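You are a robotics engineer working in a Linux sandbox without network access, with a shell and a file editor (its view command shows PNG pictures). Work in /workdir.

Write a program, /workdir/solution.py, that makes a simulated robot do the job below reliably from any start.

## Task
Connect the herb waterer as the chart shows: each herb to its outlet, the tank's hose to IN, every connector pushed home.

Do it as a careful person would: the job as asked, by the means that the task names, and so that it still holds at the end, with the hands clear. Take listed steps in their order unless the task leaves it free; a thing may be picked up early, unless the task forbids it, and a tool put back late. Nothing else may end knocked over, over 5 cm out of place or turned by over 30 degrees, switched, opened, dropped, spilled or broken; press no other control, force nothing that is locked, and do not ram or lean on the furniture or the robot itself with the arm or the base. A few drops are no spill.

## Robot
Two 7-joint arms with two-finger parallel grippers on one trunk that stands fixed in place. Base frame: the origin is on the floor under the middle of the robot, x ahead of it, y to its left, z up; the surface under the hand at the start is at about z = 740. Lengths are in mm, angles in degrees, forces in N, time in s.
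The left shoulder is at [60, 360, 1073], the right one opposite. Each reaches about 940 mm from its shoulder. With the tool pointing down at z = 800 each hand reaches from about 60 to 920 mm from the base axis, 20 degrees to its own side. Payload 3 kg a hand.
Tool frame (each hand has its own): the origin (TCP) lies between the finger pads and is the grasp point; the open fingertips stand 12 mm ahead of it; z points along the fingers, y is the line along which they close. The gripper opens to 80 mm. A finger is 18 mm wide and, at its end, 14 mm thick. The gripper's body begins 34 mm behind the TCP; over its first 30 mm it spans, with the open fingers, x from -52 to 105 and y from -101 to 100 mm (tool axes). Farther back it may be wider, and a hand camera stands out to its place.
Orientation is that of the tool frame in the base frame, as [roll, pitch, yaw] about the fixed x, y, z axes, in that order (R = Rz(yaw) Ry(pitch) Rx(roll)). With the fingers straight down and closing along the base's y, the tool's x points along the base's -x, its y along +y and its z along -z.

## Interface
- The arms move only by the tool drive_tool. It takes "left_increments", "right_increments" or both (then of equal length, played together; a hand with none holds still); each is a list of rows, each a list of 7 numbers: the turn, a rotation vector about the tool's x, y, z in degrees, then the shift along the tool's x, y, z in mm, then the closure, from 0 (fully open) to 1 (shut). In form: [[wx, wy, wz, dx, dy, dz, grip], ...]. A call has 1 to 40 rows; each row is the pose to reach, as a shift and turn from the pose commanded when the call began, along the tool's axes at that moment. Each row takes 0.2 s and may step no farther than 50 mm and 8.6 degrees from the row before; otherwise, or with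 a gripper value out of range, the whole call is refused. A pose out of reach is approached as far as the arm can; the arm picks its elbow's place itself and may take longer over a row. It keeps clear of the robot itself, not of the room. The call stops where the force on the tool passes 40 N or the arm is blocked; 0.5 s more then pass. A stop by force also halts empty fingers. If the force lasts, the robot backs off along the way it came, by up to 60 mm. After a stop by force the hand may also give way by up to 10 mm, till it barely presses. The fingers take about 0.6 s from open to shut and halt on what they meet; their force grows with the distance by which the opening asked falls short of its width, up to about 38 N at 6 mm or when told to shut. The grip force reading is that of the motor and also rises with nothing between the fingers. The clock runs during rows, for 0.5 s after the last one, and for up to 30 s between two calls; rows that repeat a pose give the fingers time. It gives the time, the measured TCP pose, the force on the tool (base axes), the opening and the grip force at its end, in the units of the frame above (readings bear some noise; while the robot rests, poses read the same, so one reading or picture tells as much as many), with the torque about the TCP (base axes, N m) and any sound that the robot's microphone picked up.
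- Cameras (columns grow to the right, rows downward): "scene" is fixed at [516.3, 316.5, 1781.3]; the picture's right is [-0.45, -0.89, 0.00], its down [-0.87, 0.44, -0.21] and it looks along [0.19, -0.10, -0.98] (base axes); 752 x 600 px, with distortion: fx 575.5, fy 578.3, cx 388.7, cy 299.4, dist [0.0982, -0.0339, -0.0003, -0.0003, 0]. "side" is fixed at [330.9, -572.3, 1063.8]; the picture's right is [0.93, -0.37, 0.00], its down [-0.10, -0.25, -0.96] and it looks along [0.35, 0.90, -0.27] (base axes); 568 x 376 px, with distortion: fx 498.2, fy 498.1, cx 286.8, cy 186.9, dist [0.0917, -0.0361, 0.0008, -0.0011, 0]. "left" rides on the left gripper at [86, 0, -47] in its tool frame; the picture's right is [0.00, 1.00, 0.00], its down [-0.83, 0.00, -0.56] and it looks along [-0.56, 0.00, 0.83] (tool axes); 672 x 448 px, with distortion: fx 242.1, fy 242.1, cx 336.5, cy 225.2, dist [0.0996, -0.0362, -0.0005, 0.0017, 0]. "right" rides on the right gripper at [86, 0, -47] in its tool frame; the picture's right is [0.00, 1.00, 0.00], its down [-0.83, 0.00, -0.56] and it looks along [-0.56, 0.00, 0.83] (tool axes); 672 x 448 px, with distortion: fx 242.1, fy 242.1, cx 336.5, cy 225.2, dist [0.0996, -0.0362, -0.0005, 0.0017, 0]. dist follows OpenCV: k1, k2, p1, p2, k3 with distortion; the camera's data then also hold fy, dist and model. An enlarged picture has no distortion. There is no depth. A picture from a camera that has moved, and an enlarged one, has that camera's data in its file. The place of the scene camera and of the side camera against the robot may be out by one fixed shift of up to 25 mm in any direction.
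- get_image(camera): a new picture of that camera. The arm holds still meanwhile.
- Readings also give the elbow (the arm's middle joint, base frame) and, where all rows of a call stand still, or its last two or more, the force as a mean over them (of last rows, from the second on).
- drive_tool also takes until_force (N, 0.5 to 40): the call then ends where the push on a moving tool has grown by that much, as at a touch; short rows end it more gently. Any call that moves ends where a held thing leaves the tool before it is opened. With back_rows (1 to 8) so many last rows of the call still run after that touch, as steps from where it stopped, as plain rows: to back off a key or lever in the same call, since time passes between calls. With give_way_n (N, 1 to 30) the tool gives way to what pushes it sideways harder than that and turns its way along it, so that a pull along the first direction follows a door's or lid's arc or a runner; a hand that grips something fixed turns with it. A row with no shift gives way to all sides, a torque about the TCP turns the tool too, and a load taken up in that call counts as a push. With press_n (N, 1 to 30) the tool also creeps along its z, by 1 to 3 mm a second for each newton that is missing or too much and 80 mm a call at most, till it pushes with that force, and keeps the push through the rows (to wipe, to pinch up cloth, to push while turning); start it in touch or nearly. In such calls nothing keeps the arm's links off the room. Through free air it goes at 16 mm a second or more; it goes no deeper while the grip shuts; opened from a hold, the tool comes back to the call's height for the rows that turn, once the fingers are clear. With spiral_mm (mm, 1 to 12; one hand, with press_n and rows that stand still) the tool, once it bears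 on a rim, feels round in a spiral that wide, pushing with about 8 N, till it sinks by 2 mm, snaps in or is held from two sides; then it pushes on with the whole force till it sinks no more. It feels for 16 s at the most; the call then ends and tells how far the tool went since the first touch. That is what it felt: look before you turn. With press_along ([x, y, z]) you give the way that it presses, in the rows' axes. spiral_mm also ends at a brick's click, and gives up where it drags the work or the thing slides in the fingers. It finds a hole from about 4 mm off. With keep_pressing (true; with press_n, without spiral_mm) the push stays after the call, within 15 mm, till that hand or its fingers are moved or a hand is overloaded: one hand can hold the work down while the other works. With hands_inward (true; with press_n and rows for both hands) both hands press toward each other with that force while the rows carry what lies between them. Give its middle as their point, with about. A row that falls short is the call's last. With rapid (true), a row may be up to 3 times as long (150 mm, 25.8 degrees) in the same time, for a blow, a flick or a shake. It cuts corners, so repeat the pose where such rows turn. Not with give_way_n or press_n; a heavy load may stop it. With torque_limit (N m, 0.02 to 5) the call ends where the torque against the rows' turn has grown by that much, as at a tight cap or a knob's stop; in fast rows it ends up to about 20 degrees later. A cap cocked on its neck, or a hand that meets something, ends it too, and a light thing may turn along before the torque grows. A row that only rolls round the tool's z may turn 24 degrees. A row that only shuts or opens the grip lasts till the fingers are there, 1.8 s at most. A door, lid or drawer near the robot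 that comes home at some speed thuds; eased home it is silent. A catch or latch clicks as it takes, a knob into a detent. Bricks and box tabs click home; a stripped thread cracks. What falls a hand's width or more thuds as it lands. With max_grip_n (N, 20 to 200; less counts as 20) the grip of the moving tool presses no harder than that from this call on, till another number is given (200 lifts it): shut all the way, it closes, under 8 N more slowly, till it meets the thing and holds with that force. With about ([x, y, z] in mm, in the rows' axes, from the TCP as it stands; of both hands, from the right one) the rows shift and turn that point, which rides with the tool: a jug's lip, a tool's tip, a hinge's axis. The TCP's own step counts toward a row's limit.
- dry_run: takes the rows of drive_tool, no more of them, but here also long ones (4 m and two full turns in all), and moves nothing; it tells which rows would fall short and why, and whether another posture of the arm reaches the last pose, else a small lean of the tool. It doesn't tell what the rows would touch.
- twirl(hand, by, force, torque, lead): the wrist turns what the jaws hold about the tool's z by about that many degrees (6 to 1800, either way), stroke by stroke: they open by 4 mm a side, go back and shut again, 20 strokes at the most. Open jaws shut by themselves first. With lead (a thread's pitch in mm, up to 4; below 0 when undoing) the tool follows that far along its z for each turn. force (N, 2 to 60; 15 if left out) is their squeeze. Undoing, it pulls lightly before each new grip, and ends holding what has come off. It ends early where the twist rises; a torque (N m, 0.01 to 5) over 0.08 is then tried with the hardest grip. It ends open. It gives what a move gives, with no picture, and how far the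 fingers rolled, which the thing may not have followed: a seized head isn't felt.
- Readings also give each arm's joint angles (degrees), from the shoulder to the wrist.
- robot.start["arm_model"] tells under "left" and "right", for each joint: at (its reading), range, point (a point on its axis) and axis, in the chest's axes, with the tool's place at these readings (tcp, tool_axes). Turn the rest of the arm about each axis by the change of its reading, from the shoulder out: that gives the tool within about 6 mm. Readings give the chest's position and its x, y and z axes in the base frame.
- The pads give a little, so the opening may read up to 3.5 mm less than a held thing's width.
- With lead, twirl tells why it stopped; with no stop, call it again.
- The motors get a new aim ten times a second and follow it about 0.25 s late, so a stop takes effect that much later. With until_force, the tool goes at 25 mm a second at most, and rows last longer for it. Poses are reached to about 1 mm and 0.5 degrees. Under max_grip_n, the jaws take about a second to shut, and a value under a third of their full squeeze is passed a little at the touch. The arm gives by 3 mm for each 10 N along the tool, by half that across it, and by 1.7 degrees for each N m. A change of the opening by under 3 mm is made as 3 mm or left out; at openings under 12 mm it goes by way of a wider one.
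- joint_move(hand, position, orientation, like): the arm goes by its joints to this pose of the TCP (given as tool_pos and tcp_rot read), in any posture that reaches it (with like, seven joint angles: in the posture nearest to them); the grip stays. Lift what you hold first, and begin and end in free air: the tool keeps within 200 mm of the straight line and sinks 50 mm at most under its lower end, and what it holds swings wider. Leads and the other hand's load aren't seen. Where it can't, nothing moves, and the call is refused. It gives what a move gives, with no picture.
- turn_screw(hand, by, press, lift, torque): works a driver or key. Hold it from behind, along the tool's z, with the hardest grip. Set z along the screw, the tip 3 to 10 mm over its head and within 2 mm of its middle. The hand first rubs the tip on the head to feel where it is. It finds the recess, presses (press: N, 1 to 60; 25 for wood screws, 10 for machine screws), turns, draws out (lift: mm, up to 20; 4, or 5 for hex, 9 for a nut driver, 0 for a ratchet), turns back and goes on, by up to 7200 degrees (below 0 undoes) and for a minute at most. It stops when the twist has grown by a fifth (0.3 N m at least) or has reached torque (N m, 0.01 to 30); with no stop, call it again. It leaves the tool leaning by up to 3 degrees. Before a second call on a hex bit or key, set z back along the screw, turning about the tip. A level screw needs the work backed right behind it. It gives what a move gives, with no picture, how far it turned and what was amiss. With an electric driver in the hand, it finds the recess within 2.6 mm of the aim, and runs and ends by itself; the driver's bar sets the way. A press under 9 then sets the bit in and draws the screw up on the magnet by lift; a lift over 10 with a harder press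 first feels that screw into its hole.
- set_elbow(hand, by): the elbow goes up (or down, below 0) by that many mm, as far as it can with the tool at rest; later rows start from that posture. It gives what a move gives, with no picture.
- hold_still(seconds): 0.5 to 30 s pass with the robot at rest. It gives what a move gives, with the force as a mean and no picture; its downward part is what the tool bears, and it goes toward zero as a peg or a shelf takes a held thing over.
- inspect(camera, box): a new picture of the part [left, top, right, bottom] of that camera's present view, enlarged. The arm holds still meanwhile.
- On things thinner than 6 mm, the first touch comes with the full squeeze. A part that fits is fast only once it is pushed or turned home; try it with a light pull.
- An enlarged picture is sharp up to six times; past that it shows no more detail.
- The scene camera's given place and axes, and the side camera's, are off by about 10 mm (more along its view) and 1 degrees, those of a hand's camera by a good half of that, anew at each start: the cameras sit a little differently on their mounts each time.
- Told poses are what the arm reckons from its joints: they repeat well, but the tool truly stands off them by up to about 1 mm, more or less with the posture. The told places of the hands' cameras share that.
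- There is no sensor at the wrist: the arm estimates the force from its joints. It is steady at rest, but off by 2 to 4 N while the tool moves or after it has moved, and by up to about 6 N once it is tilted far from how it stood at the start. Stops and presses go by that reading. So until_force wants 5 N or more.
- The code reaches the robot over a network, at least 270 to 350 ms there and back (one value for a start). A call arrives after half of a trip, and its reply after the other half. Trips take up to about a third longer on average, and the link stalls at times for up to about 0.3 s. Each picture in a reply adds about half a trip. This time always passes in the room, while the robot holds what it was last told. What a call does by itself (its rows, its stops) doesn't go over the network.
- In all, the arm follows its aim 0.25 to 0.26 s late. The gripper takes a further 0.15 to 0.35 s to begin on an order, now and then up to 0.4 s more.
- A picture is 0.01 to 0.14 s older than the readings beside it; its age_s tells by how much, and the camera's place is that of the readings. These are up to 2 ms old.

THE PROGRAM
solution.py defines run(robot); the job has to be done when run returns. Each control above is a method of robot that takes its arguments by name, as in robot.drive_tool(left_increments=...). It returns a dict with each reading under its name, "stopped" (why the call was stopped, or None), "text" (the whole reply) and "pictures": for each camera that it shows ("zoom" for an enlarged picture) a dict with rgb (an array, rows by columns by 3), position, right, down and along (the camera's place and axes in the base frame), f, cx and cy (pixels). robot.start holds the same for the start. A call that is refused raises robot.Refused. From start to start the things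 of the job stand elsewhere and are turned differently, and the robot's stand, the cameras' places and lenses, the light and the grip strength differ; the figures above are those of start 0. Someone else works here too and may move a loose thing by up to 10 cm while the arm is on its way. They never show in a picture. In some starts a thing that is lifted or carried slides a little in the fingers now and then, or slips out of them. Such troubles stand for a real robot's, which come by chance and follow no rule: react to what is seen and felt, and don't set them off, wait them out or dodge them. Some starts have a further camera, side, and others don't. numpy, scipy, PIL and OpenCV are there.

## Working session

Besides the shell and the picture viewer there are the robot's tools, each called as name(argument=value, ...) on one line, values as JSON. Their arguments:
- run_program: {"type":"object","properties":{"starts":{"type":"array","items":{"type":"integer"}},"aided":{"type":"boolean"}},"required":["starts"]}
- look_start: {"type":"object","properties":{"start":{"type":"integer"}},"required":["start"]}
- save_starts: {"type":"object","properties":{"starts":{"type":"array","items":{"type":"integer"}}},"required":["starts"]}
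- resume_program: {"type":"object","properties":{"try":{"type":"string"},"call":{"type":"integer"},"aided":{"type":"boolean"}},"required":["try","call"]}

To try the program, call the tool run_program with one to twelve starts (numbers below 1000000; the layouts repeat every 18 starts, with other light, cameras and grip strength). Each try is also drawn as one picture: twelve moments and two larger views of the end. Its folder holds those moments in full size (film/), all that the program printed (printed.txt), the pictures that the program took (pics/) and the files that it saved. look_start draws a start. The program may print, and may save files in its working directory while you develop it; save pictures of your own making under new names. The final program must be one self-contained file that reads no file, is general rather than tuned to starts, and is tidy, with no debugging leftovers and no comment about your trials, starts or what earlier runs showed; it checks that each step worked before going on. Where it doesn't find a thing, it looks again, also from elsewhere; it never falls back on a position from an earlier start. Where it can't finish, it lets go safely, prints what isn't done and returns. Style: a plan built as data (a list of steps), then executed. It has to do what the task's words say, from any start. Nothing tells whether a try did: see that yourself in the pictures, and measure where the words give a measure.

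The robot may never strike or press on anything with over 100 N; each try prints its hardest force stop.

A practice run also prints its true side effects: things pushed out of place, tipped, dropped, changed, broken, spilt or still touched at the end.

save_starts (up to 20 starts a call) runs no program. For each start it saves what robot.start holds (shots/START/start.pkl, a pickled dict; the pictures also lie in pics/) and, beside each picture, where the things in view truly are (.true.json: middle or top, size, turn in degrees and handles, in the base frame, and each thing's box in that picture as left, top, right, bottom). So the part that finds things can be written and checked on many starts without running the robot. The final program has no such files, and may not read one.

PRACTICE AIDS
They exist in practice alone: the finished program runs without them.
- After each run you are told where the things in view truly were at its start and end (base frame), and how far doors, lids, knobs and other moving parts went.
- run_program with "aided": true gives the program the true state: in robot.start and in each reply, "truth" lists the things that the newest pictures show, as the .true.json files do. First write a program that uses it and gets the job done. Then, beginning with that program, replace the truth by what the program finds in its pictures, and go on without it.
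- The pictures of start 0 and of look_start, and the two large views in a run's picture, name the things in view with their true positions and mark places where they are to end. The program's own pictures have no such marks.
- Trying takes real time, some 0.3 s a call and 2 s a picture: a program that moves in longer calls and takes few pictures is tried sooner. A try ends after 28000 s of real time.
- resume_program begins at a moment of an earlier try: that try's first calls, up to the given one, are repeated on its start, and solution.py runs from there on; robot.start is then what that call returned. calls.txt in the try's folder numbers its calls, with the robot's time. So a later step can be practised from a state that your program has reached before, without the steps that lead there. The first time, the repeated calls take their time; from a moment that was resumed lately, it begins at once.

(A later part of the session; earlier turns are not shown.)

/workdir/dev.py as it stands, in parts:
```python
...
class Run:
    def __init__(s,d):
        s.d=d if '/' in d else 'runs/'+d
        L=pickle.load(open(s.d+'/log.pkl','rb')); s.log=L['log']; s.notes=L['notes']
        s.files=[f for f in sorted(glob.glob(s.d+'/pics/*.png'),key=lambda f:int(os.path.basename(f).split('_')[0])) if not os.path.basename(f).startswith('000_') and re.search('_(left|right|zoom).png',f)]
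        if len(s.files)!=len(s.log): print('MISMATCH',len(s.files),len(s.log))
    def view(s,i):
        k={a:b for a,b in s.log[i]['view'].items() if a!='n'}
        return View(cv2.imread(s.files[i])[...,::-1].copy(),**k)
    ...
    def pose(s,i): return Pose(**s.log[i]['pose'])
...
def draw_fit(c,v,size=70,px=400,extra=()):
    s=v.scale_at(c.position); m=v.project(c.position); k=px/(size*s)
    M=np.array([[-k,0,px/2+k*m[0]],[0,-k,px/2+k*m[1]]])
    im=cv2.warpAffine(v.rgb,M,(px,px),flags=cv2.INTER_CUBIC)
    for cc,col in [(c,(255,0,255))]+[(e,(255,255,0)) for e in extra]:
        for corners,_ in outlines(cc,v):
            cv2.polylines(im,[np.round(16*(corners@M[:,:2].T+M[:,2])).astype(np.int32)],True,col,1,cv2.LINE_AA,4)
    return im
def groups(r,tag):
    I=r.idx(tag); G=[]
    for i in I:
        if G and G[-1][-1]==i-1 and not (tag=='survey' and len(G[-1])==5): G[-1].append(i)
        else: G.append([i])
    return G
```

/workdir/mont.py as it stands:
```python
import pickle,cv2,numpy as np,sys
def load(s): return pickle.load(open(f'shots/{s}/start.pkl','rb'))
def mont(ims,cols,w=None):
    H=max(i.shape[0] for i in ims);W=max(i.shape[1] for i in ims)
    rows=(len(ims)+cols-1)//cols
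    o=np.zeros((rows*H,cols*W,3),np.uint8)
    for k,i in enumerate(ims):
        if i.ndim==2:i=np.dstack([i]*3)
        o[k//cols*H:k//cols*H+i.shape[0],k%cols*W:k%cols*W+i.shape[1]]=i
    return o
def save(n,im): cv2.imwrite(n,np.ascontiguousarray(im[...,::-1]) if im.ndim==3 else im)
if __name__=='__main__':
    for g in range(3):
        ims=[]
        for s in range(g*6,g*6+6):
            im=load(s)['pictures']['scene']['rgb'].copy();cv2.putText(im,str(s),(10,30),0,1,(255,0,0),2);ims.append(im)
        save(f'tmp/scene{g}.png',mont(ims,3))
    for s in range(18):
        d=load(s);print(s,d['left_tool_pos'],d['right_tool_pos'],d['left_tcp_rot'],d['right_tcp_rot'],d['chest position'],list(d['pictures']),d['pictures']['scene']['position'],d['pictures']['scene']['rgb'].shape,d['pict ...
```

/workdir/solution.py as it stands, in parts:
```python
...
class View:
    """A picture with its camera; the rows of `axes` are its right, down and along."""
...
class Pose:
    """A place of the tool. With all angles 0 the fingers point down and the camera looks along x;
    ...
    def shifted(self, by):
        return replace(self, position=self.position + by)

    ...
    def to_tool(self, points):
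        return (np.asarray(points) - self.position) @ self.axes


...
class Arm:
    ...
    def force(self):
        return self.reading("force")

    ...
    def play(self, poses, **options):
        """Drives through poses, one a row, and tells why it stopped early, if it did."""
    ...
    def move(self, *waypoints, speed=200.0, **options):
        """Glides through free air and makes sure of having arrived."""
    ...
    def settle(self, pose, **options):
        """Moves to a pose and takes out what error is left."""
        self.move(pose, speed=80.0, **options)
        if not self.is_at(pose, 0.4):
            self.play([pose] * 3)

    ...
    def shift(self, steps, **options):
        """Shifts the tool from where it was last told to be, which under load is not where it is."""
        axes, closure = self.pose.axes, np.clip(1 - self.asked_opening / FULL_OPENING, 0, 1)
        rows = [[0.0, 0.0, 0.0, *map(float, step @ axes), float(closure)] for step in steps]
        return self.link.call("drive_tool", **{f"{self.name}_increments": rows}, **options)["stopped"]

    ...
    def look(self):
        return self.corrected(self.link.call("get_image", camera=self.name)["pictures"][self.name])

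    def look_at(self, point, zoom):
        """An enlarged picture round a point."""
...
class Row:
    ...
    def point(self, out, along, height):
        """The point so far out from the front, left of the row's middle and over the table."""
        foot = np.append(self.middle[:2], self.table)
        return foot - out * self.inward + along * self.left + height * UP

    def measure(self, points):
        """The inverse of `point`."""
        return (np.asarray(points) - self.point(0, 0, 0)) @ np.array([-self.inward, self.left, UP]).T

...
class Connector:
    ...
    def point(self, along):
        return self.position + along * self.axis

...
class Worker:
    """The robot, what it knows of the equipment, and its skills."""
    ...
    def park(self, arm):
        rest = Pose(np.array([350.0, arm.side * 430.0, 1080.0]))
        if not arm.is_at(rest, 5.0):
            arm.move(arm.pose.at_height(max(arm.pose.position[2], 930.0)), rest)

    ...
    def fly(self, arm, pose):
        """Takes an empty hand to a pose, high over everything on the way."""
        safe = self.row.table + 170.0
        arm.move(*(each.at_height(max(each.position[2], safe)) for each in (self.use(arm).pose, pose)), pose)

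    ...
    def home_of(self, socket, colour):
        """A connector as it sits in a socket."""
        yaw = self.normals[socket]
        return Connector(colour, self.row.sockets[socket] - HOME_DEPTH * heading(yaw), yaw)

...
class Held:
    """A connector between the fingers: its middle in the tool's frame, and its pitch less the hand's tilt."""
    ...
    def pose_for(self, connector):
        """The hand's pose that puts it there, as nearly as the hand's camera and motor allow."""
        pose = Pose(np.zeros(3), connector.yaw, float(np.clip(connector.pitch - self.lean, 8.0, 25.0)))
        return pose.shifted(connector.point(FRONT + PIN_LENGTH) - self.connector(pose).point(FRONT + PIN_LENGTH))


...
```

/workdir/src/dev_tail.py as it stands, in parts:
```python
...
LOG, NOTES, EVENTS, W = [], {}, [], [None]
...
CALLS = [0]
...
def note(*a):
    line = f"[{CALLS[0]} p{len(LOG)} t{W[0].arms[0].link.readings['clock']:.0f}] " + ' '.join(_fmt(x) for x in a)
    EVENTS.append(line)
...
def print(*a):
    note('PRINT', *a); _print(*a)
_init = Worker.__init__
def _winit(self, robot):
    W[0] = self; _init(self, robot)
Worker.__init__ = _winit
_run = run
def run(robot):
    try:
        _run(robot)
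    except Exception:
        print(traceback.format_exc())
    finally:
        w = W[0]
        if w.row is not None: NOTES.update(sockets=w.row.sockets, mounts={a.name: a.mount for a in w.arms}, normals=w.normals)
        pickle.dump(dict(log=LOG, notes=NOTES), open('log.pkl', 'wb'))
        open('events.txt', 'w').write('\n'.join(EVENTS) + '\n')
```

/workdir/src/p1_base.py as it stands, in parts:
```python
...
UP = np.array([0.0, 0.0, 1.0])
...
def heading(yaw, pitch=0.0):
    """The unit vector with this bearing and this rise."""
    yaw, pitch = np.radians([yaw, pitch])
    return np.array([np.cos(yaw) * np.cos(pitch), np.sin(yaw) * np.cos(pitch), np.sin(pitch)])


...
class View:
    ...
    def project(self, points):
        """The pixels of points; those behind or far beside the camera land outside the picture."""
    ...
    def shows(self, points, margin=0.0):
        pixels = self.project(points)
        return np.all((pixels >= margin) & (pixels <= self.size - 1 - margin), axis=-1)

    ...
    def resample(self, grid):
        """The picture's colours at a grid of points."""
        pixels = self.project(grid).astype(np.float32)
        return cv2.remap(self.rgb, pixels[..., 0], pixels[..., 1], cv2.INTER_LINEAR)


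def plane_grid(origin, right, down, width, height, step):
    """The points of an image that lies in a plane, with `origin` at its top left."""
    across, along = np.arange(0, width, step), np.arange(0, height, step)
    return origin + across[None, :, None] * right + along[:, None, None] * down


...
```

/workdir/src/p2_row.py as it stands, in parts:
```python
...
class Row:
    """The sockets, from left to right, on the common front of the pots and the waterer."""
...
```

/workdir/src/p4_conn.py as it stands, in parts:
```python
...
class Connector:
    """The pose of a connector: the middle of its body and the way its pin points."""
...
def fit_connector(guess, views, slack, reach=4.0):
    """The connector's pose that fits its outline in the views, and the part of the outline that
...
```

View /workdir/tmp/a.png

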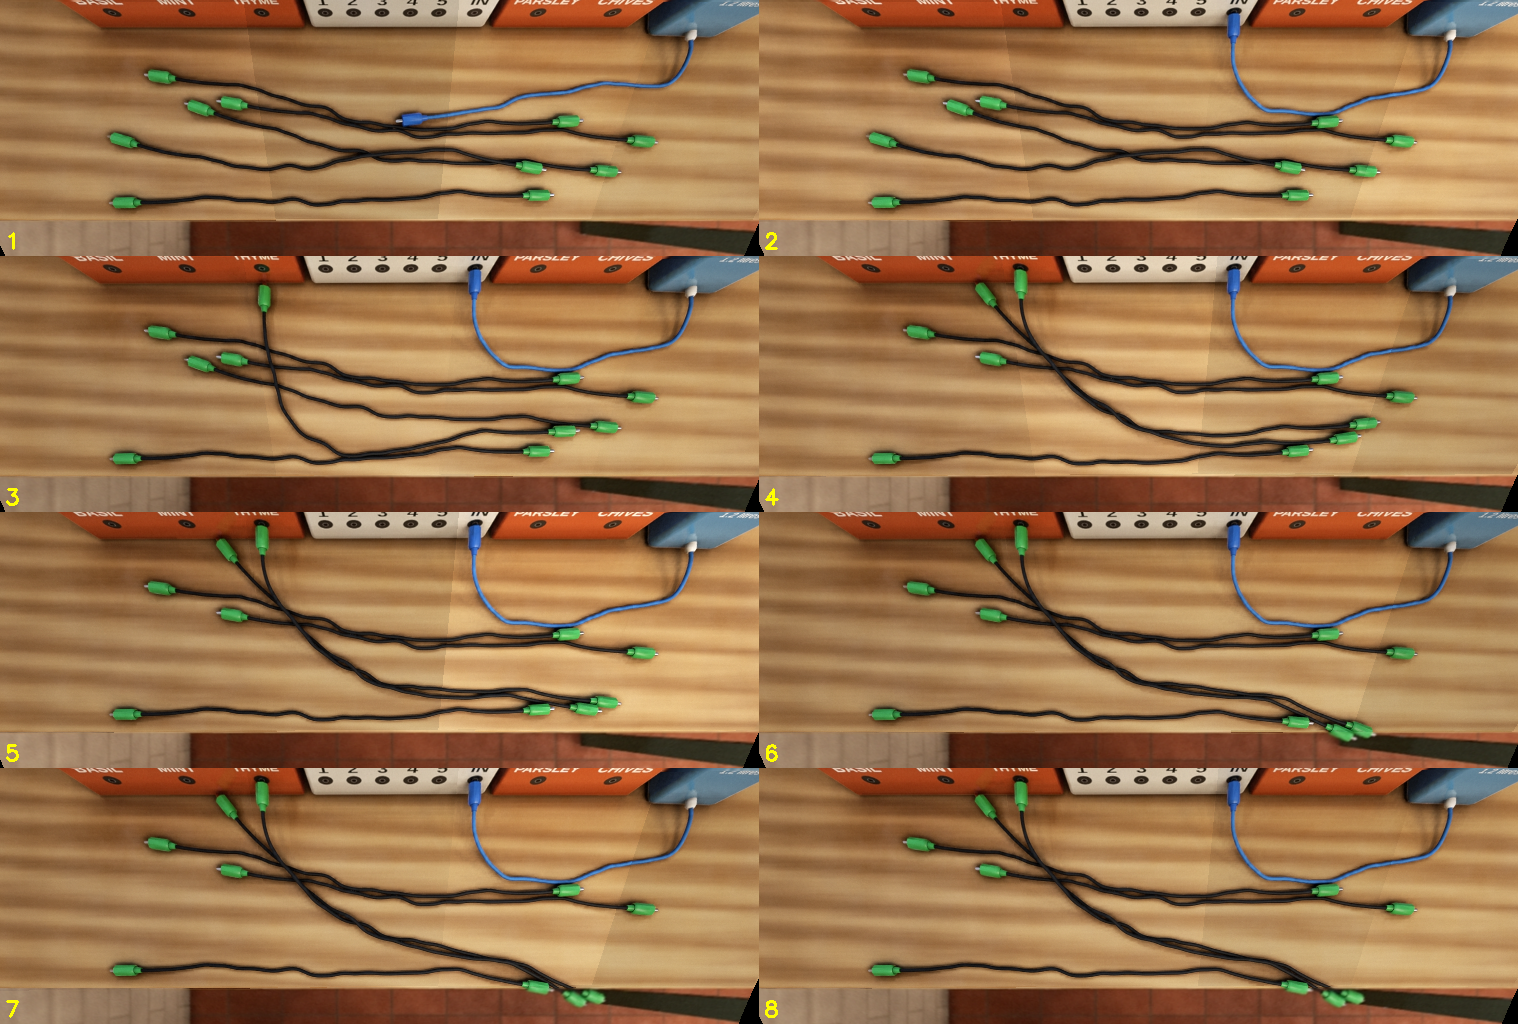

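```bash
cd /workdir; cat > t1.py <<'EOF'
exec(open('/workdir/dev.py').read())
r=Run('011_start0'); row=Row(r.notes['sockets'])
print(groups(r,'insert'), r.notes['mounts'])
ims=[]
for G,sock,col in zip(groups(r,'insert'),(8,2,2),('blue','green','green')):
    G=G[-4:]
    p=r.pose(G[0]); v=r.view(G[0])
    g=Connector(col,p.position+5*heading(p.yaw)-(12.8 if col=='blue' else 7.8)*UP,p.yaw)
    c,a=fit_connector(g,[v],[1,.5,2,1.5,6,1]); print(c.position-p.position,c.yaw,c.pitch,a)
    tr=[np.array(t['centre']) for t in r.log[G[0]]['truth'] if 'connector' in t['name']]
    print(' truth',[t-p.position for t in tr if np.linalg.norm(t-p.position)<20], [t['tilt'] for t in r.log[G[0]]['truth'] if 'connector' in t['name'] and np.linalg.norm(np.array(t['centre'])-p.position)<20])
    ims.append(draw_fit(c,v,45))
    home=Connector(col,row.sockets[sock]-17.5*row.inward,row.yaw)
    vs=[r.view(i) for i in G[2:]]
    c,a=fit_connector(home,vs,[4,1,1,3,4,20])
    print(' seated truth',[(t['centre'],t['tilt']) for t in r.log[G[3]]['truth'] if 'connector' in t['name'] and np.linalg.norm(np.array(t['centre'])-home.position)<40], row.sockets[sock])
    ims+=[draw_fit(c,v,60) for v in vs]
    S=[r.view(i) for i in range(G[-1]+1,G[-1]+6)]
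    v=max([v for v in S[1:] if v.shows(home.position)],key=lambda v:-np.linalg.norm(v.project(home.position)-v.size/2))
    ims.append(draw_fit(home,v,70))
save('tmp/a.png',mont(ims,4))
EOF
python t1.py
```

```text
[[35, 36, 37, 38], [46, 47, 48, 49], [57, 58, 59, 60]] {'left': array([ 8.7, -4.8, -3.9, -0.3,  0.4, -0.2]), 'right': array([ 2.8,  2.9, -7.2,  0.7, -0.1,  0.4])}
[  6.2   0.7 -13.3] 0.3361560939854519 -2.556979826721781 0.796875
 truth [] []
 seated truth [] [781.  100.4 780.5]
[ 4.   1.  -6.7] 0.9910655170545151 -0.12705746091396983 0.890625
 truth [array([ 3.5,  0.7, -7.6])] [92]
 seated truth [([758.0, 392.0, 749.0], 87)] [781.1 385.6 780.6]
[ 4.9  0.8 -8. ] 1.514049472206391 -1.7379894571639738 0.8870967741935484
 truth [array([ 3.3,  0.7, -9.2])] [90]
 seated truth [([762.0, 385.0, 780.0], 91)] [781.1 385.6 780.6]
```

View /workdir/tmp/a.png

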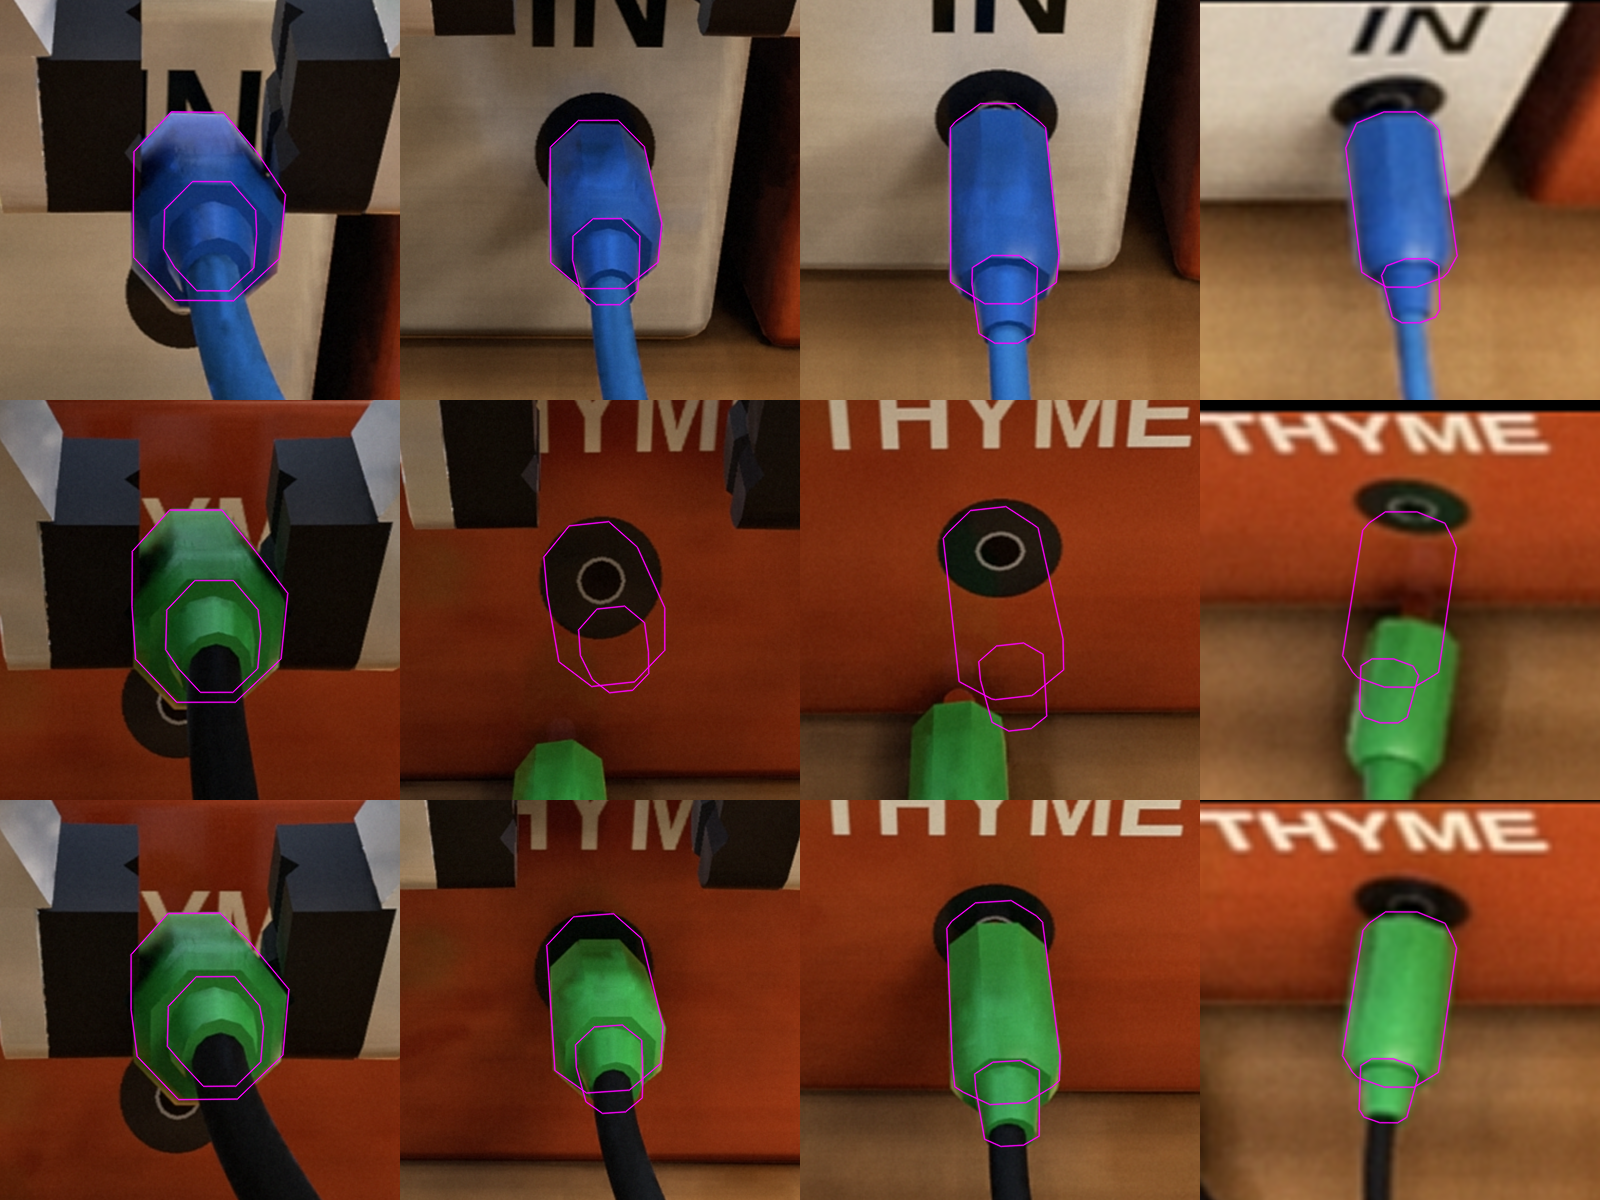

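```bash
cd /workdir; python - <<'EOF'
s=open('/workdir/src/dev_tail.py').read()
s=s.replace('''def _winit(self, robot):
    W[0] = self; _init(self, robot)
''','''RESUME = None
def _winit(self, robot):
    W[0] = self
    if not RESUME:
        _init(self, robot)
        NOTES['first'] = {a.name: (vars(a.first_pose), vars(a.first_view)) for a in self.arms}
        return
    old = pickle.load(open(f'/workdir/runs/{RESUME[0]}/log.pkl', 'rb')); n = old['notes']
    s0 = pickle.load(open('/workdir/shots/0/start.pkl', 'rb'))
    robot.start['pictures'] = s0['pictures']
    _init(self, robot)
    for a in self.arms:
        a.mount = n['mounts'][a.name]
        if 'first' in n: a.first_pose, a.first_view = Pose(**n['first'][a.name][0]), View(**n['first'][a.name][1])
        else: a.first_pose = Pose(np.zeros(3))
        if a.opening < 17: a.asked_opening = 0.0
    NOTES['first'] = {a.name: (vars(a.first_pose), vars(a.first_view)) for a in self.arms}
    self.row, self.normals = Row(n['sockets']), n['normals']
    last = [e for e in old['log'] if e['calls'] <= RESUME[1]][-1]
    self.active = self.arms[last['hand'] == 'right']
    self.plugged = {k: self.home_of(k, c) for k, c in last['plugged'].items()}
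    self.find_sockets = lambda: None
    self.read_chart = lambda: ([(0, 5), (1, 7), (2, 3), (9, 6), (10, 4)], 8)
    CALLS[0] = RESUME[1]
''')
s=s.replace("        _run(robot)\n","        (EXPERIMENT or _run)(robot)\n").replace("_run = run\n","_run = run\nEXPERIMENT = None\n")
open('/workdir/src/dev_tail.py','w').write(s)
EOF
cat > ex.py <<'EOF'
RESUME=('011_start0',146)
def EXPERIMENT(robot):
    w=Worker(robot); L,R=w.arms; row=w.row; s=row.sockets[2]; ax=heading(w.normals[2])
    R.move(Pose(np.array([640.,-50,950]),60,20),Pose(np.array([680.,130,860]),70,20))
    def side(tag):
        R.look_at(s-10*ax,6)
        t=[(t['centre'],t['tilt']) for t in R.link.readings['truth'] if 'connector' in t['name'] and np.linalg.norm(np.array(t['centre'])-s)<45]
        note(tag,t)
    pose=Pose(s-np.array([22.5,0.8,-8.8]),0,20)
    L.move(pose.shifted(-14*ax+20*UP),pose.shifted(-13*ax),speed=60); L.settle(pose.shifted(-13*ax)); side('before')
    tr=[]
    def rec():
        r=L.link.readings; snd=[l for l in r['text'].split('\n') if 'sound' in l.lower() or 'click' in l.lower()]
        note('  ',np.round(L.pose.position-pose.position,1),round(L.pose.tilt,1),L.force,r['left_moment'],*snd)
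    marks=[10,20,30]
    for k in range(40):
        L.shift([.5*ax,1*ax,1*ax,1*ax]); rec()
        if marks and -L.force[0]>marks[0]: side(f'F{marks.pop(0)}')
        if -L.force[0]>35: break
    side('max')
    for k in range(22):
        L.shift([-1*ax,-1.5*ax,-1.5*ax,-1.5*ax]); rec()
        if k==7: side('unloaded')
    side('end')
EOF
cat src/p*.py src/dev_tail.py ex.py > solution.py
```

```text
(no output)
```

resume_program(try="011_start0", call=146, aided=true)

```text
start 0: the program ran to its end; ended at 359 s after 58 calls; force stops 0; side effects: hw tube a is still touched; picture: runs/012_start0/film.png
truly, at the start (base frame, mm): black tube middle [531.0, 295.0, 743.0]; green connector middle [526.0, 592.0, 748.0], turned 169.0 degrees; green connector middle [536.0, -2.0, 748.0], turned 177.0 degrees; black tube middle [590.0, 303.0, 745.0]; green connector middle [615.0, 595.0, 748.0], turned -1.0 degrees; green connector middle [576.0, 9.0, 748.0], turned -158.0 degrees; black tube middle [601.0, 196.0, 743.0]; green connector middle [662.0, 485.0, 748.0], turned 122.0 degrees; green connector middle [571.0, -98.0, 748.0], turned 154.0 degrees; black tube middle [641.0, 144.0, 743.0]; green connector middle [668.0, 439.0, 748.0], turned 160.0 degrees; green connector middle [614.0, -152.0, 748.0], turned 170.0 degrees; black tube middle [673.0, 249.0, 743.0]; green connector middle [707.0, 544.0, 748.0], turned 153.0 degrees; green connector middle [642.0, -46.0, 748.0], turned 163.0 degrees; blue hose middle [717.0, -43.0, 745.0]
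truly, at the end (base frame, mm): black tube middle [527.0, 295.0, 743.0]; green connector middle [526.0, 591.0, 748.0], turned -179.0 degrees; green connector middle [536.0, -2.0, 748.0], turned -175.0 degrees; black tube middle [598.0, 213.0, 745.0]; green connector middle [759.0, 447.0, 748.0], turned -49.0 degrees; green connector middle [558.0, -66.0, 748.0], turned -169.0 degrees; black tube middle [594.0, 187.0, 750.0]; green connector middle [741.0, 385.0, 779.0], turned -177.0 degrees; green connector middle [576.0, -99.0, 748.0], turned -173.0 degrees; black tube middle [634.0, 144.0, 743.0]; green connector middle [669.0, 438.0, 748.0], turned 170.0 degrees; green connector middle [614.0, -151.0, 748.0], turned 175.0 degrees; black tube middle [659.0, 250.0, 743.0]; green connector middle [707.0, 541.0, 748.0], turned 172.0 degrees; green connector middle [641.0, -44.0, 748.0], turned -176.0 degrees; blue hose middle [685.0, -55.0, 751.0]
```

```bash
cd /workdir; cut -d']' -f2- runs/012_start0/events.txt | cut -c1-140; cat > t1.py <<'EOF'
exec(open('/workdir/dev.py').read())
r=Run('012_start0'); row=Row(r.notes['sockets']); s=row.sockets[2]
ims=[]
for i in range(len(r.log)):
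    v=r.view(i); g=plane_grid(s+np.array([-45,0,20.]),np.array([1.,0,0]),-UP,55,40,.14)
    im=v.resample(g); im[::6,int(45/.14)]=(255,255,0); ims.append(im)
save('tmp/a.png',mont(ims,4))
EOF
python t1.py
```

```text
 before [([750.0, 384.0, 780.0], 90)]
    [-12.9  -0.4   0.5] 19.70 [-0.5 -0.3 -0.1] [0.1, 0.13, -0.05]
    [-11.3  -0.3  -0.2] 19.70 [-1.2 -0.1 -1. ] [0.09, 0.04, -0.04]
    [-10.5  -0.5  -0.1] 19.70 [-1.1 -0.2 -1.1] [0.08, 0.07, -0.06]
    [-9.  -0.1 -0.3] 19.70 [-1.5  0.2 -0.7] [-0.03, 0.04, -0.06]
    [-8.5  0.1 -0.1] 19.70 [-1.2  0.4 -0.6] [-0.04, 0.08, -0.05]
    [-7.7 -0.7 -0.1] 19.70 [-1.4  0.3 -0.5] [-0.05, 0.02, -0.04]
    [-6.3 -0.  -0. ] 19.70 [-1.9  0.  -0.1] [-0.07, -0.06, -0.03]
    [-5.8  0.1  0.2] 19.70 [-1.4 -0.2 -0.1] [-0.07, -0.04, 0.0]
    [-4.8 -0.6  0.3] 19.70 [-1.4 -0.3  0.7] [-0.04, -0.01, 0.0]
    [-4.4 -0.3  0.2] 20.00 [-5.2 -0.5  0.1] [0.06, -0.21, 0.06]
    [-4.4 -0.3  0.1] 20.00 [-6.6 -0.9  0.1] [0.09, -0.25, 0.03]
    [-4.1 -0.1 -0. ] 20.20 [-9.4  0.1  0.5] [0.05, -0.59, 0.13]
    [-3.8 -0.1 -0.1] 20.40 [-12.5   0.5   1.6] [0.07, -0.63, 0.16]
 F10 [([759.0, 385.0, 780.0], 90)]
    [-3.6 -0.1 -0.1] 20.60 [-14.2  -0.8   1.8] [0.07, -0.68, 0.12]
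    [-3.3 -0.3 -0.2] 20.70 [-16.9  -1.1   2.3] [0.2, -0.71, 0.13]
    [-3.  -0.3 -0.2] 20.80 [-17.4  -1.2   2.7] [0.19, -0.72, 0.12]
    [-2.4 -0.2 -0.1] 21.00 [-21.9  -1.5   3.1] [0.17, -0.95, 0.15]
 F20 [([760.0, 385.0, 780.0], 91)]
    [-2.3 -0.2 -0. ] 21.00 [-22.9  -1.8   3.2] [0.21, -0.97, 0.13]
    [-1.7 -0.   0.6] 21.00 [-25.   -0.6   5.1] [0.12, -1.08, 0.16]
    [-1.6 -0.   0.6] 21.10 [-26.6  -0.6   6.1] [0.14, -1.06, 0.1]
    [-0.5 -0.   1.3] 21.30 [-29.6  -0.1   5.8] [0.02, -1.41, 0.18]
    [-0.2 -0.   1.3] 21.40 [-30.4  -0.1   7. ] [0.2, -1.22, 0.08]
 F30 [([762.0, 385.0, 782.0], 90)]
    [0.3 0.1 1.8] 21.40 [-34.8  -0.6   8.2] [0.14, -1.44, 0.15]
    [0.6 0.2 2.1] 21.40 [-34.9  -0.2   8.5] [0.1, -1.41, 0.23]
    [1.  0.2 1.9] 21.60 [-37.7  -0.2   9.2] [0.25, -1.35, 0.16]
 max [([764.0, 385.0, 782.0], 90)]
    [1.1 0.2 2. ] 21.50 [-33.8  -0.5   9.6] [0.25, -1.65, 0.17]
    [1.1 0.2 1.9] 21.50 [-27.8  -0.8   7. ] [0.26, -1.38, 0.25]
    [1.1 0.2 1.8] 21.40 [-24.   -0.6   4.2] [0.29, -1.41, 0.23]
    [1.  0.2 1.5] 21.40 [-15.6  -0.2   2.2] [0.32, -1.25, 0.15]
    [1.  0.2 1. ] 21.40 [-13.   -0.1   2.3] [0.14, -1.19, 0.15]
    [0.9 0.1 0.8] 21.40 [-8.4  0.4  2.1] [0.18, -1.02, 0.11]
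    [0.4 0.2 1.2] 20.90 [-5.9  0.8  2.6] [0.07, -1.05, 0.03]
    [-0.1  0.3  1.6] 20.40 [-1.7  1.6  2.4] [0.11, -1.03, 0.06]
 unloaded [([762.0, 385.0, 781.0], 87)]
    [-0.3  0.4  2. ] 20.20 [4.9 1.5 2.9] [-0.21, -0.13, -0.12]
    [-1.2  0.4  1.7] 20.20 [6.2 2.  2.2] [-0.19, -0.2, -0.14]
    [-4.7  0.3  1.6] 20.00 [-0.8  2.   3.5] [-0.14, -0.25, -0.1]
    [-7.1  0.2 -0.3] 19.70 [-1.3  0.8 -0.1] [-0.2, -0.03, -0.1]
    [-8.6 -0.4 -0.5] 19.70 [-0.8  1.4  0.1] [-0.22, 0.06, -0.12]
    [-9.8 -0.  -0.5] 19.70 [-0.8  0.4 -0.3] [-0.09, 0.05, -0.12]
    [-11.6   0.2  -0.6] 19.70 [-1.2 -0.3 -0.6] [-0.01, -0.06, -0.1]
    [-12.9  -0.3  -0.6] 19.70 [-1.1  0.4  0.4] [-0.09, -0.05, -0.11]
    [-14.    0.3  -0.5] 19.70 [-0.3  1.6  0. ] [-0.21, -0.01, -0.13]
    [-15.2  -0.2  -1. ] 19.70 [-1.1  0.9  0.3] [-0.1, -0.06, -0.1]
    [-17.5  -0.6  -0.2] 19.70 [-1.   0.4 -0.5] [-0.08, -0.08, -0.07]
    [-18.7  -0.   -0.4] 19.70 [-0.7 -0.2 -1.3] [0.0, -0.09, -0.03]
    [-19.9  -0.3  -0.4] 19.70 [0.  0.4 0.3] [-0.05, 0.07, -0.06]
    [-21.5   0.3  -0.7] 19.70 [-0.7 -0.3  0.6] [0.04, 0.02, -0.08]
 end [([741.0, 385.0, 779.0], 86)]
MISMATCH 8 7
```

View /workdir/tmp/a.png

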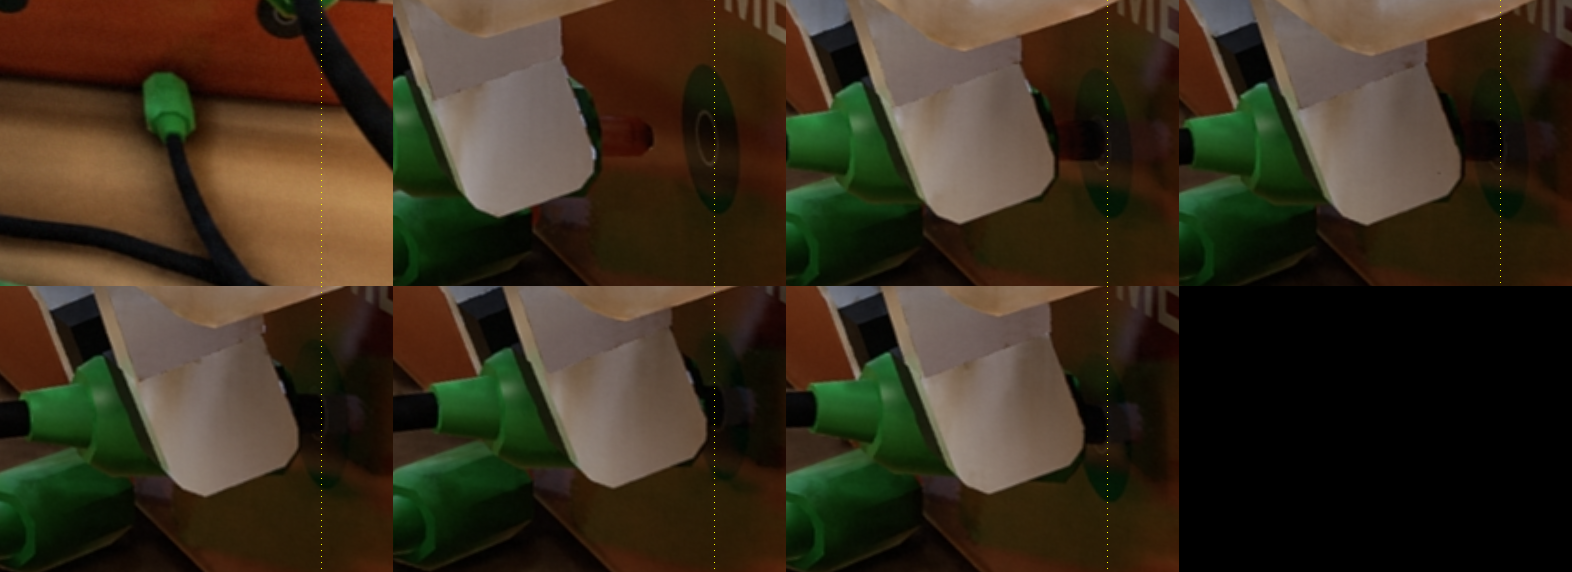

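```bash
cd /workdir; sed -i "s/        if len(s.files)!=len(s.log): print('MISMATCH',len(s.files),len(s.log))/        if len(s.files)!=len(s.log): s.files=s.files[len(s.files)-len(s.log):]/" dev.py
cat > ex.py <<'EOF'
RESUME=('011_start0',50)
def EXPERIMENT(robot):
    w=Worker(robot); L,R=w.arms; row=w.row
    al=row.measure(row.sockets)[:,1]
    def probe(a,k,tilt,h,look=False):
        p=Pose(row.point(46,al[k],h),row.yaw,tilt); a.move(p,speed=100)
        st=a.play([p.shifted(row.inward*d) for d in np.arange(2,31,2)],until_force=9)
        note(k,tilt,h,'stop' if st else 'free',np.round(row.measure(a.pose.position)[[0,2]],1),a.force,a.link.readings[a.name+'_moment'], (st or '')[:90])
        if look: R.look(); R.look_at(row.point(0,al[k],80),3)
        a.move(p,speed=100)
    L.asked_opening=R.asked_opening=15.
    w.fly(L,Pose(row.point(60,al[2],60),row.yaw,20))
    R.move(Pose(np.array([640.,-50,950]),60,20),Pose(np.array([720.,100,880]),80,30))
    probe(L,2,20,48,True)
    for tilt,h in ((20,44),(20,53),(25,48),(30,48),(10,48)): probe(L,2,tilt,h)
    w.park(R)
    for k in (1,0,3,6):
        for tilt,h in ((20,44),(20,48),(20,53),(25,48)): probe(L,k,tilt,h)
    w.fly(R,Pose(row.point(60,al[9],60),row.yaw,20))
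    for k in (9,10):
        for tilt,h in ((20,44),(20,48),(20,53),(25,48)): probe(R,k,tilt,h)
EOF
cat src/p*.py src/dev_tail.py ex.py > solution.py
```

```text
(no output)
```

resume_program(try="011_start0", call=50, aided=true)

```text
start 0: the program ran to its end; ended at 315 s after 97 calls; force stops 0; side effects: none; picture: runs/013_start0/film.png
truly, at the start (base frame, mm): black tube middle [531.0, 295.0, 743.0]; green connector middle [526.0, 592.0, 748.0], turned 169.0 degrees; green connector middle [536.0, -2.0, 748.0], turned 177.0 degrees; black tube middle [590.0, 303.0, 745.0]; green connector middle [615.0, 595.0, 748.0], turned -1.0 degrees; green connector middle [576.0, 9.0, 748.0], turned -158.0 degrees; black tube middle [601.0, 196.0, 743.0]; green connector middle [662.0, 485.0, 748.0], turned 122.0 degrees; green connector middle [571.0, -98.0, 748.0], turned 154.0 degrees; black tube middle [641.0, 144.0, 743.0]; green connector middle [668.0, 439.0, 748.0], turned 160.0 degrees; green connector middle [614.0, -152.0, 748.0], turned 170.0 degrees; black tube middle [673.0, 249.0, 743.0]; green connector middle [707.0, 544.0, 748.0], turned 153.0 degrees; green connector middle [642.0, -46.0, 748.0], turned 163.0 degrees; blue hose middle [717.0, -43.0, 745.0]
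truly, at the end (base frame, mm): black tube middle [531.0, 295.0, 743.0]; green connector middle [526.0, 592.0, 748.0], turned 169.0 degrees; green connector middle [536.0, -2.0, 748.0], turned 177.0 degrees; black tube middle [590.0, 303.0, 745.0]; green connector middle [615.0, 595.0, 748.0], turned -1.0 degrees; green connector middle [576.0, 9.0, 748.0], turned -158.0 degrees; black tube middle [601.0, 196.0, 743.0]; green connector middle [662.0, 485.0, 748.0], turned 122.0 degrees; green connector middle [571.0, -98.0, 748.0], turned 154.0 degrees; black tube middle [641.0, 144.0, 743.0]; green connector middle [668.0, 439.0, 748.0], turned 160.0 degrees; green connector middle [614.0, -152.0, 748.0], turned 170.0 degrees; black tube middle [673.0, 249.0, 743.0]; green connector middle [707.0, 544.0, 748.0], turned 153.0 degrees; green connector middle [642.0, -46.0, 748.0], turned 163.0 degrees; blue hose middle [717.0, -43.0, 745.0]
```

```bash
cd /workdir; cut -d']' -f2- runs/013_start0/events.txt | cut -c1-120; python - <<'EOF'
exec(open('/workdir/dev.py').read())
r=Run('013_start0')
save('tmp/a.png',mont([r.view(i).rgb[::-1,::-1] for i in range(2)],2))
EOF
```

```text
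 2 20 48 stop [23.4 50.2] [-3.5 -0.3  2.7] [0.11, -0.17, -0.02] stopped in row 13 (left hand): the force on the tool cha
 2 20 44 stop [30.9 43.5] [-3.  -1.  -1.3] [-0.02, -0.23, -0.07] stopped in row 10 (left hand): the force on the tool ch
 2 20 53 free [16.1 53.7] [-1.3  0.3 -0.4] [-0.12, -0.05, 0.06] 
 2 25 48 free [15.6 49.2] [-4.3 -0.5  1.7] [0.0, -0.09, -0.08] 
 2 30 48 free [15.9 48. ] [-1.2  0.2 -0.1] [0.02, 0.12, -0.09] 
 2 10 48 stop [41.  48.7] [-2.8 -0.3 -0.2] [-0.11, -0.22, 0.02] stopped in row 5 (left hand): the force on the tool chan
 1 20 44 free [16.8 44.4] [-2.4 -0.3 -0.2] [-0.06, -0.07, -0.1] 
 1 20 48 free [16.  47.6] [-1.5  1.2 -1.5] [-0.24, -0.08, -0.18] 
 1 20 53 free [15.6 53.6] [-1.2  0.3 -0.6] [-0.16, 0.03, -0.13] 
 1 25 48 free [16.3 47.3] [-1.7 -1.   0.3] [0.13, -0.12, -0.01] 
 0 20 44 stop [23.7 43.7] [-1.8 -0.9 -0.9] [0.14, -0.04, -0.12] stopped in row 14 (left hand): the force on the tool cha
 0 20 48 stop [25.5 48.1] [-4.6  0.6 -0.1] [-0.05, -0.3, -0.12] stopped in row 13 (left hand): the force on the tool cha
 0 20 53 stop [26.7 51.9] [-2.9  0.5 -0.3] [-0.04, -0.09, -0.18] stopped in row 12 (left hand): the force on the tool ch
 0 25 48 stop [20.1 47.4] [-3.4  1.2 -0.8] [-0.13, -0.14, -0.1] stopped in row 15 (left hand): the force on the tool cha
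 3 20 44 free [15.5 43.8] [-2.6 -0.1  0.3] [0.02, -0.08, -0.1] 
 3 20 48 free [16.2 47.7] [-1.5  0.2 -1.5] [-0.07, -0.07, -0.15] 
 3 20 53 free [16.5 53. ] [-2.8 -0.1 -0.4] [0.07, -0.2, -0.15] 
 3 25 48 free [15.5 48. ] [-2.3 -0.3 -0.8] [0.0, -0.29, -0.08] 
 6 20 44 free [15.7 44.4] [-2.4  0.   0.1] [-0.15, -0.06, -0.22] 
 6 20 48 free [15.9 47.9] [-1.7  0.2  0.8] [-0.02, -0.01, -0.25] 
 6 20 53 free [16.2 53.2] [-3.1  0.1  0. ] [-0.1, -0.21, -0.2] 
 6 25 48 free [16.2 47.5] [-1.7  0.5  0.1] [-0.17, 0.03, -0.19] 
 9 20 44 free [16.1 43.9] [0.6 0.2 0.4] [0.06, 0.11, 0.18] 
 9 20 48 free [16.  47.7] [-0.4  0.5 -0.9] [-0.01, 0.08, 0.25] 
 9 20 53 free [16.5 52. ] [-0.8 -0.3 -0.6] [0.17, 0.08, 0.29] 
 9 25 48 free [16.  48.3] [ 0.8  0.7 -0.6] [0.13, 0.05, 0.1] 
 10 20 44 stop [18.  44.2] [ 1.7 -1.4 -0.6] [0.27, 0.17, 0.26] stopped in row 15 (right hand): the force on the tool cha
 10 20 48 free [16.9 47.7] [-4.5 -1.8  3.6] [0.03, -0.12, -0.12] 
 10 20 53 free [16.8 53.3] [-2.6  0.6 -0.4] [0.0, -0.11, 0.01] 
 10 25 48 free [15.6 47.7] [-0.3  0.9  0.4] [0.1, -0.08, 0.02] 
```

View /workdir/tmp/a.png

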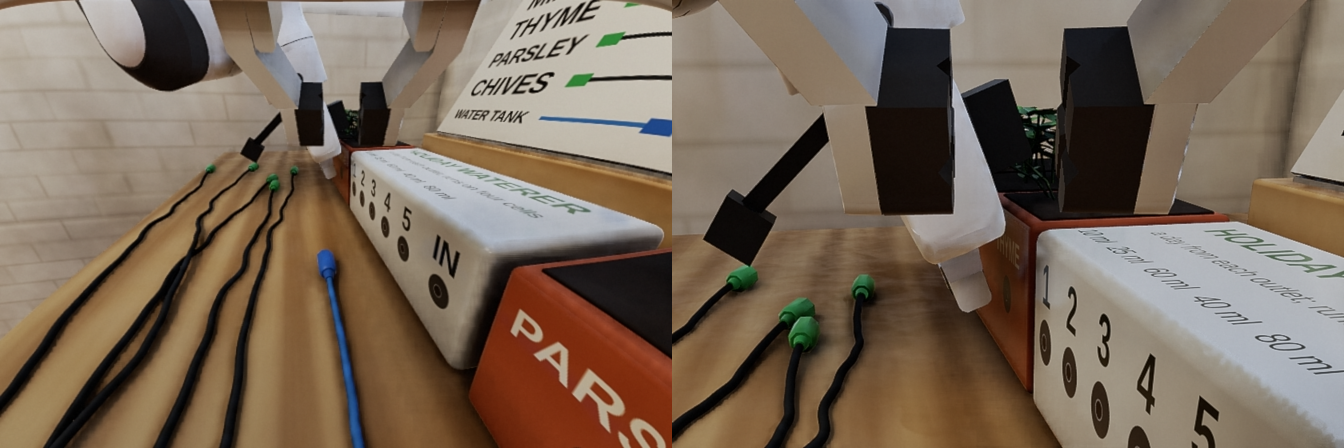

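```bash
cd /workdir; cat > ex.py <<'EOF'
RESUME=('011_start0',146)
def EXPERIMENT(robot):
    w=Worker(robot); L,R=w.arms; row=w.row; s=row.sockets[4]; ax=heading(w.normals[4])
    R.move(Pose(np.array([640.,-50,950]),60,20),Pose(np.array([700.,30,860]),72,20))
    def side(tag):
        R.look_at(s-10*ax,6)
        t=[(np.array(t['centre'])-s,t['tilt']) for t in R.link.readings['truth'] if 'connector' in t['name'] and np.linalg.norm(np.array(t['centre'])-s)<45]
        note(tag,t)
    pose=Pose(s-np.array([21.5,0.8,-8.8]),0,20)
    L.move(pose.shifted(-30*ax+20*UP),pose.shifted(-13*ax),speed=60); L.settle(pose.shifted(-12*ax)); side('before')
    def trace(step,n,limit):
        tr=[]
        for k in range(n):
            L.shift([.5*step*ax,step*ax,step*ax]); tr.append(f"{L.pose.position[0]-pose.position[0]:.1f}:{-L.force[0]:.0f}")
            if -L.force[0]>limit: break
        return ' '.join(tr)
    note('in',trace(1,36,33),L.force,L.link.readings['left_moment']); side('max')
    note('out',trace(-1.5,7,99)); side('unloaded')
    note('out',trace(-1.5,12,99))
    for dy,dz,dt in ((1.5,0,0),(2.5,0,0),(3.5,0,0),(0,-2,0),(0,-3,0),(0,3,0),(0,0,6)):
        p=pose.shifted(np.array([0,dy,dz])); 
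        if dt: p=Held('green',pose.to_tool(s-17.5*ax),-20.).pose_for(Connector('green',s-17.5*ax,0,5)); 
        L.settle(p.shifted(-10*ax))
        note(dy,dz,dt,trace(2.5,10,22),L.force,L.pose.position-pose.position); side('  ')
        note('   out',trace(-3,7,99))
EOF
cat src/p*.py src/dev_tail.py ex.py > solution.py
```

```text
(no output)
```

resume_program(try="011_start0", call=146, aided=true)

```text
start 0: the program ran to its end; ended at 482 s after 150 calls; force stops 0; side effects: hw tube a is still touched; picture: runs/014_start0/film.png
truly, at the start (base frame, mm): black tube middle [531.0, 295.0, 743.0]; green connector middle [526.0, 592.0, 748.0], turned 169.0 degrees; green connector middle [536.0, -2.0, 748.0], turned 177.0 degrees; black tube middle [590.0, 303.0, 745.0]; green connector middle [615.0, 595.0, 748.0], turned -1.0 degrees; green connector middle [576.0, 9.0, 748.0], turned -158.0 degrees; black tube middle [601.0, 196.0, 743.0]; green connector middle [662.0, 485.0, 748.0], turned 122.0 degrees; green connector middle [571.0, -98.0, 748.0], turned 154.0 degrees; black tube middle [641.0, 144.0, 743.0]; green connector middle [668.0, 439.0, 748.0], turned 160.0 degrees; green connector middle [614.0, -152.0, 748.0], turned 170.0 degrees; black tube middle [673.0, 249.0, 743.0]; green connector middle [707.0, 544.0, 748.0], turned 153.0 degrees; green connector middle [642.0, -46.0, 748.0], turned 163.0 degrees; blue hose middle [717.0, -43.0, 745.0]
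truly, at the end (base frame, mm): black tube middle [525.0, 294.0, 743.0]; green connector middle [526.0, 591.0, 748.0], turned -179.0 degrees; green connector middle [536.0, -2.0, 748.0], turned -173.0 degrees; black tube middle [587.0, 210.0, 746.0]; green connector middle [750.0, 437.0, 748.0], turned -56.0 degrees; green connector middle [556.0, -70.0, 748.0], turned -169.0 degrees; black tube middle [580.0, 149.0, 749.0]; green connector middle [750.0, 261.0, 779.0], turned 2.0 degrees; green connector middle [579.0, -112.0, 748.0], turned -173.0 degrees; black tube middle [634.0, 144.0, 743.0]; green connector middle [669.0, 439.0, 748.0], turned 170.0 degrees; green connector middle [614.0, -151.0, 748.0], turned 175.0 degrees; black tube middle [659.0, 250.0, 743.0]; green connector middle [707.0, 541.0, 748.0], turned 172.0 degrees; green connector middle [641.0, -44.0, 748.0], turned -176.0 degrees; blue hose middle [681.0, -58.0, 750.0]
Traceback (most recent call last):
  File "solution.py", line 1394, in run
    (EXPERIMENT or _run)(robot)
    ~~~~~~~~~~~~~~~~~~~~^^^^^^^
  File "solution.py", line 1424, in EXPERIMENT
    L.settle(p.shifted(-10*ax))
    ~~~~~~~~^^^^^^^^^^^^^^^^^^^
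  File "solution.py", line 278, in settle
    self.move(pose, speed=80.0, **options)
    ~~~~~~~~~^^^^^^^^^^^^^^^^^^^^^^^^^^^^^
  File "solution.py", line 274, in move
    raise Trouble(f"the {self.name} hand does not reach {np.round(waypoints[-1].position)}")
<run_path>.Trouble: the left hand does not reach [749. 262. 793.]
```

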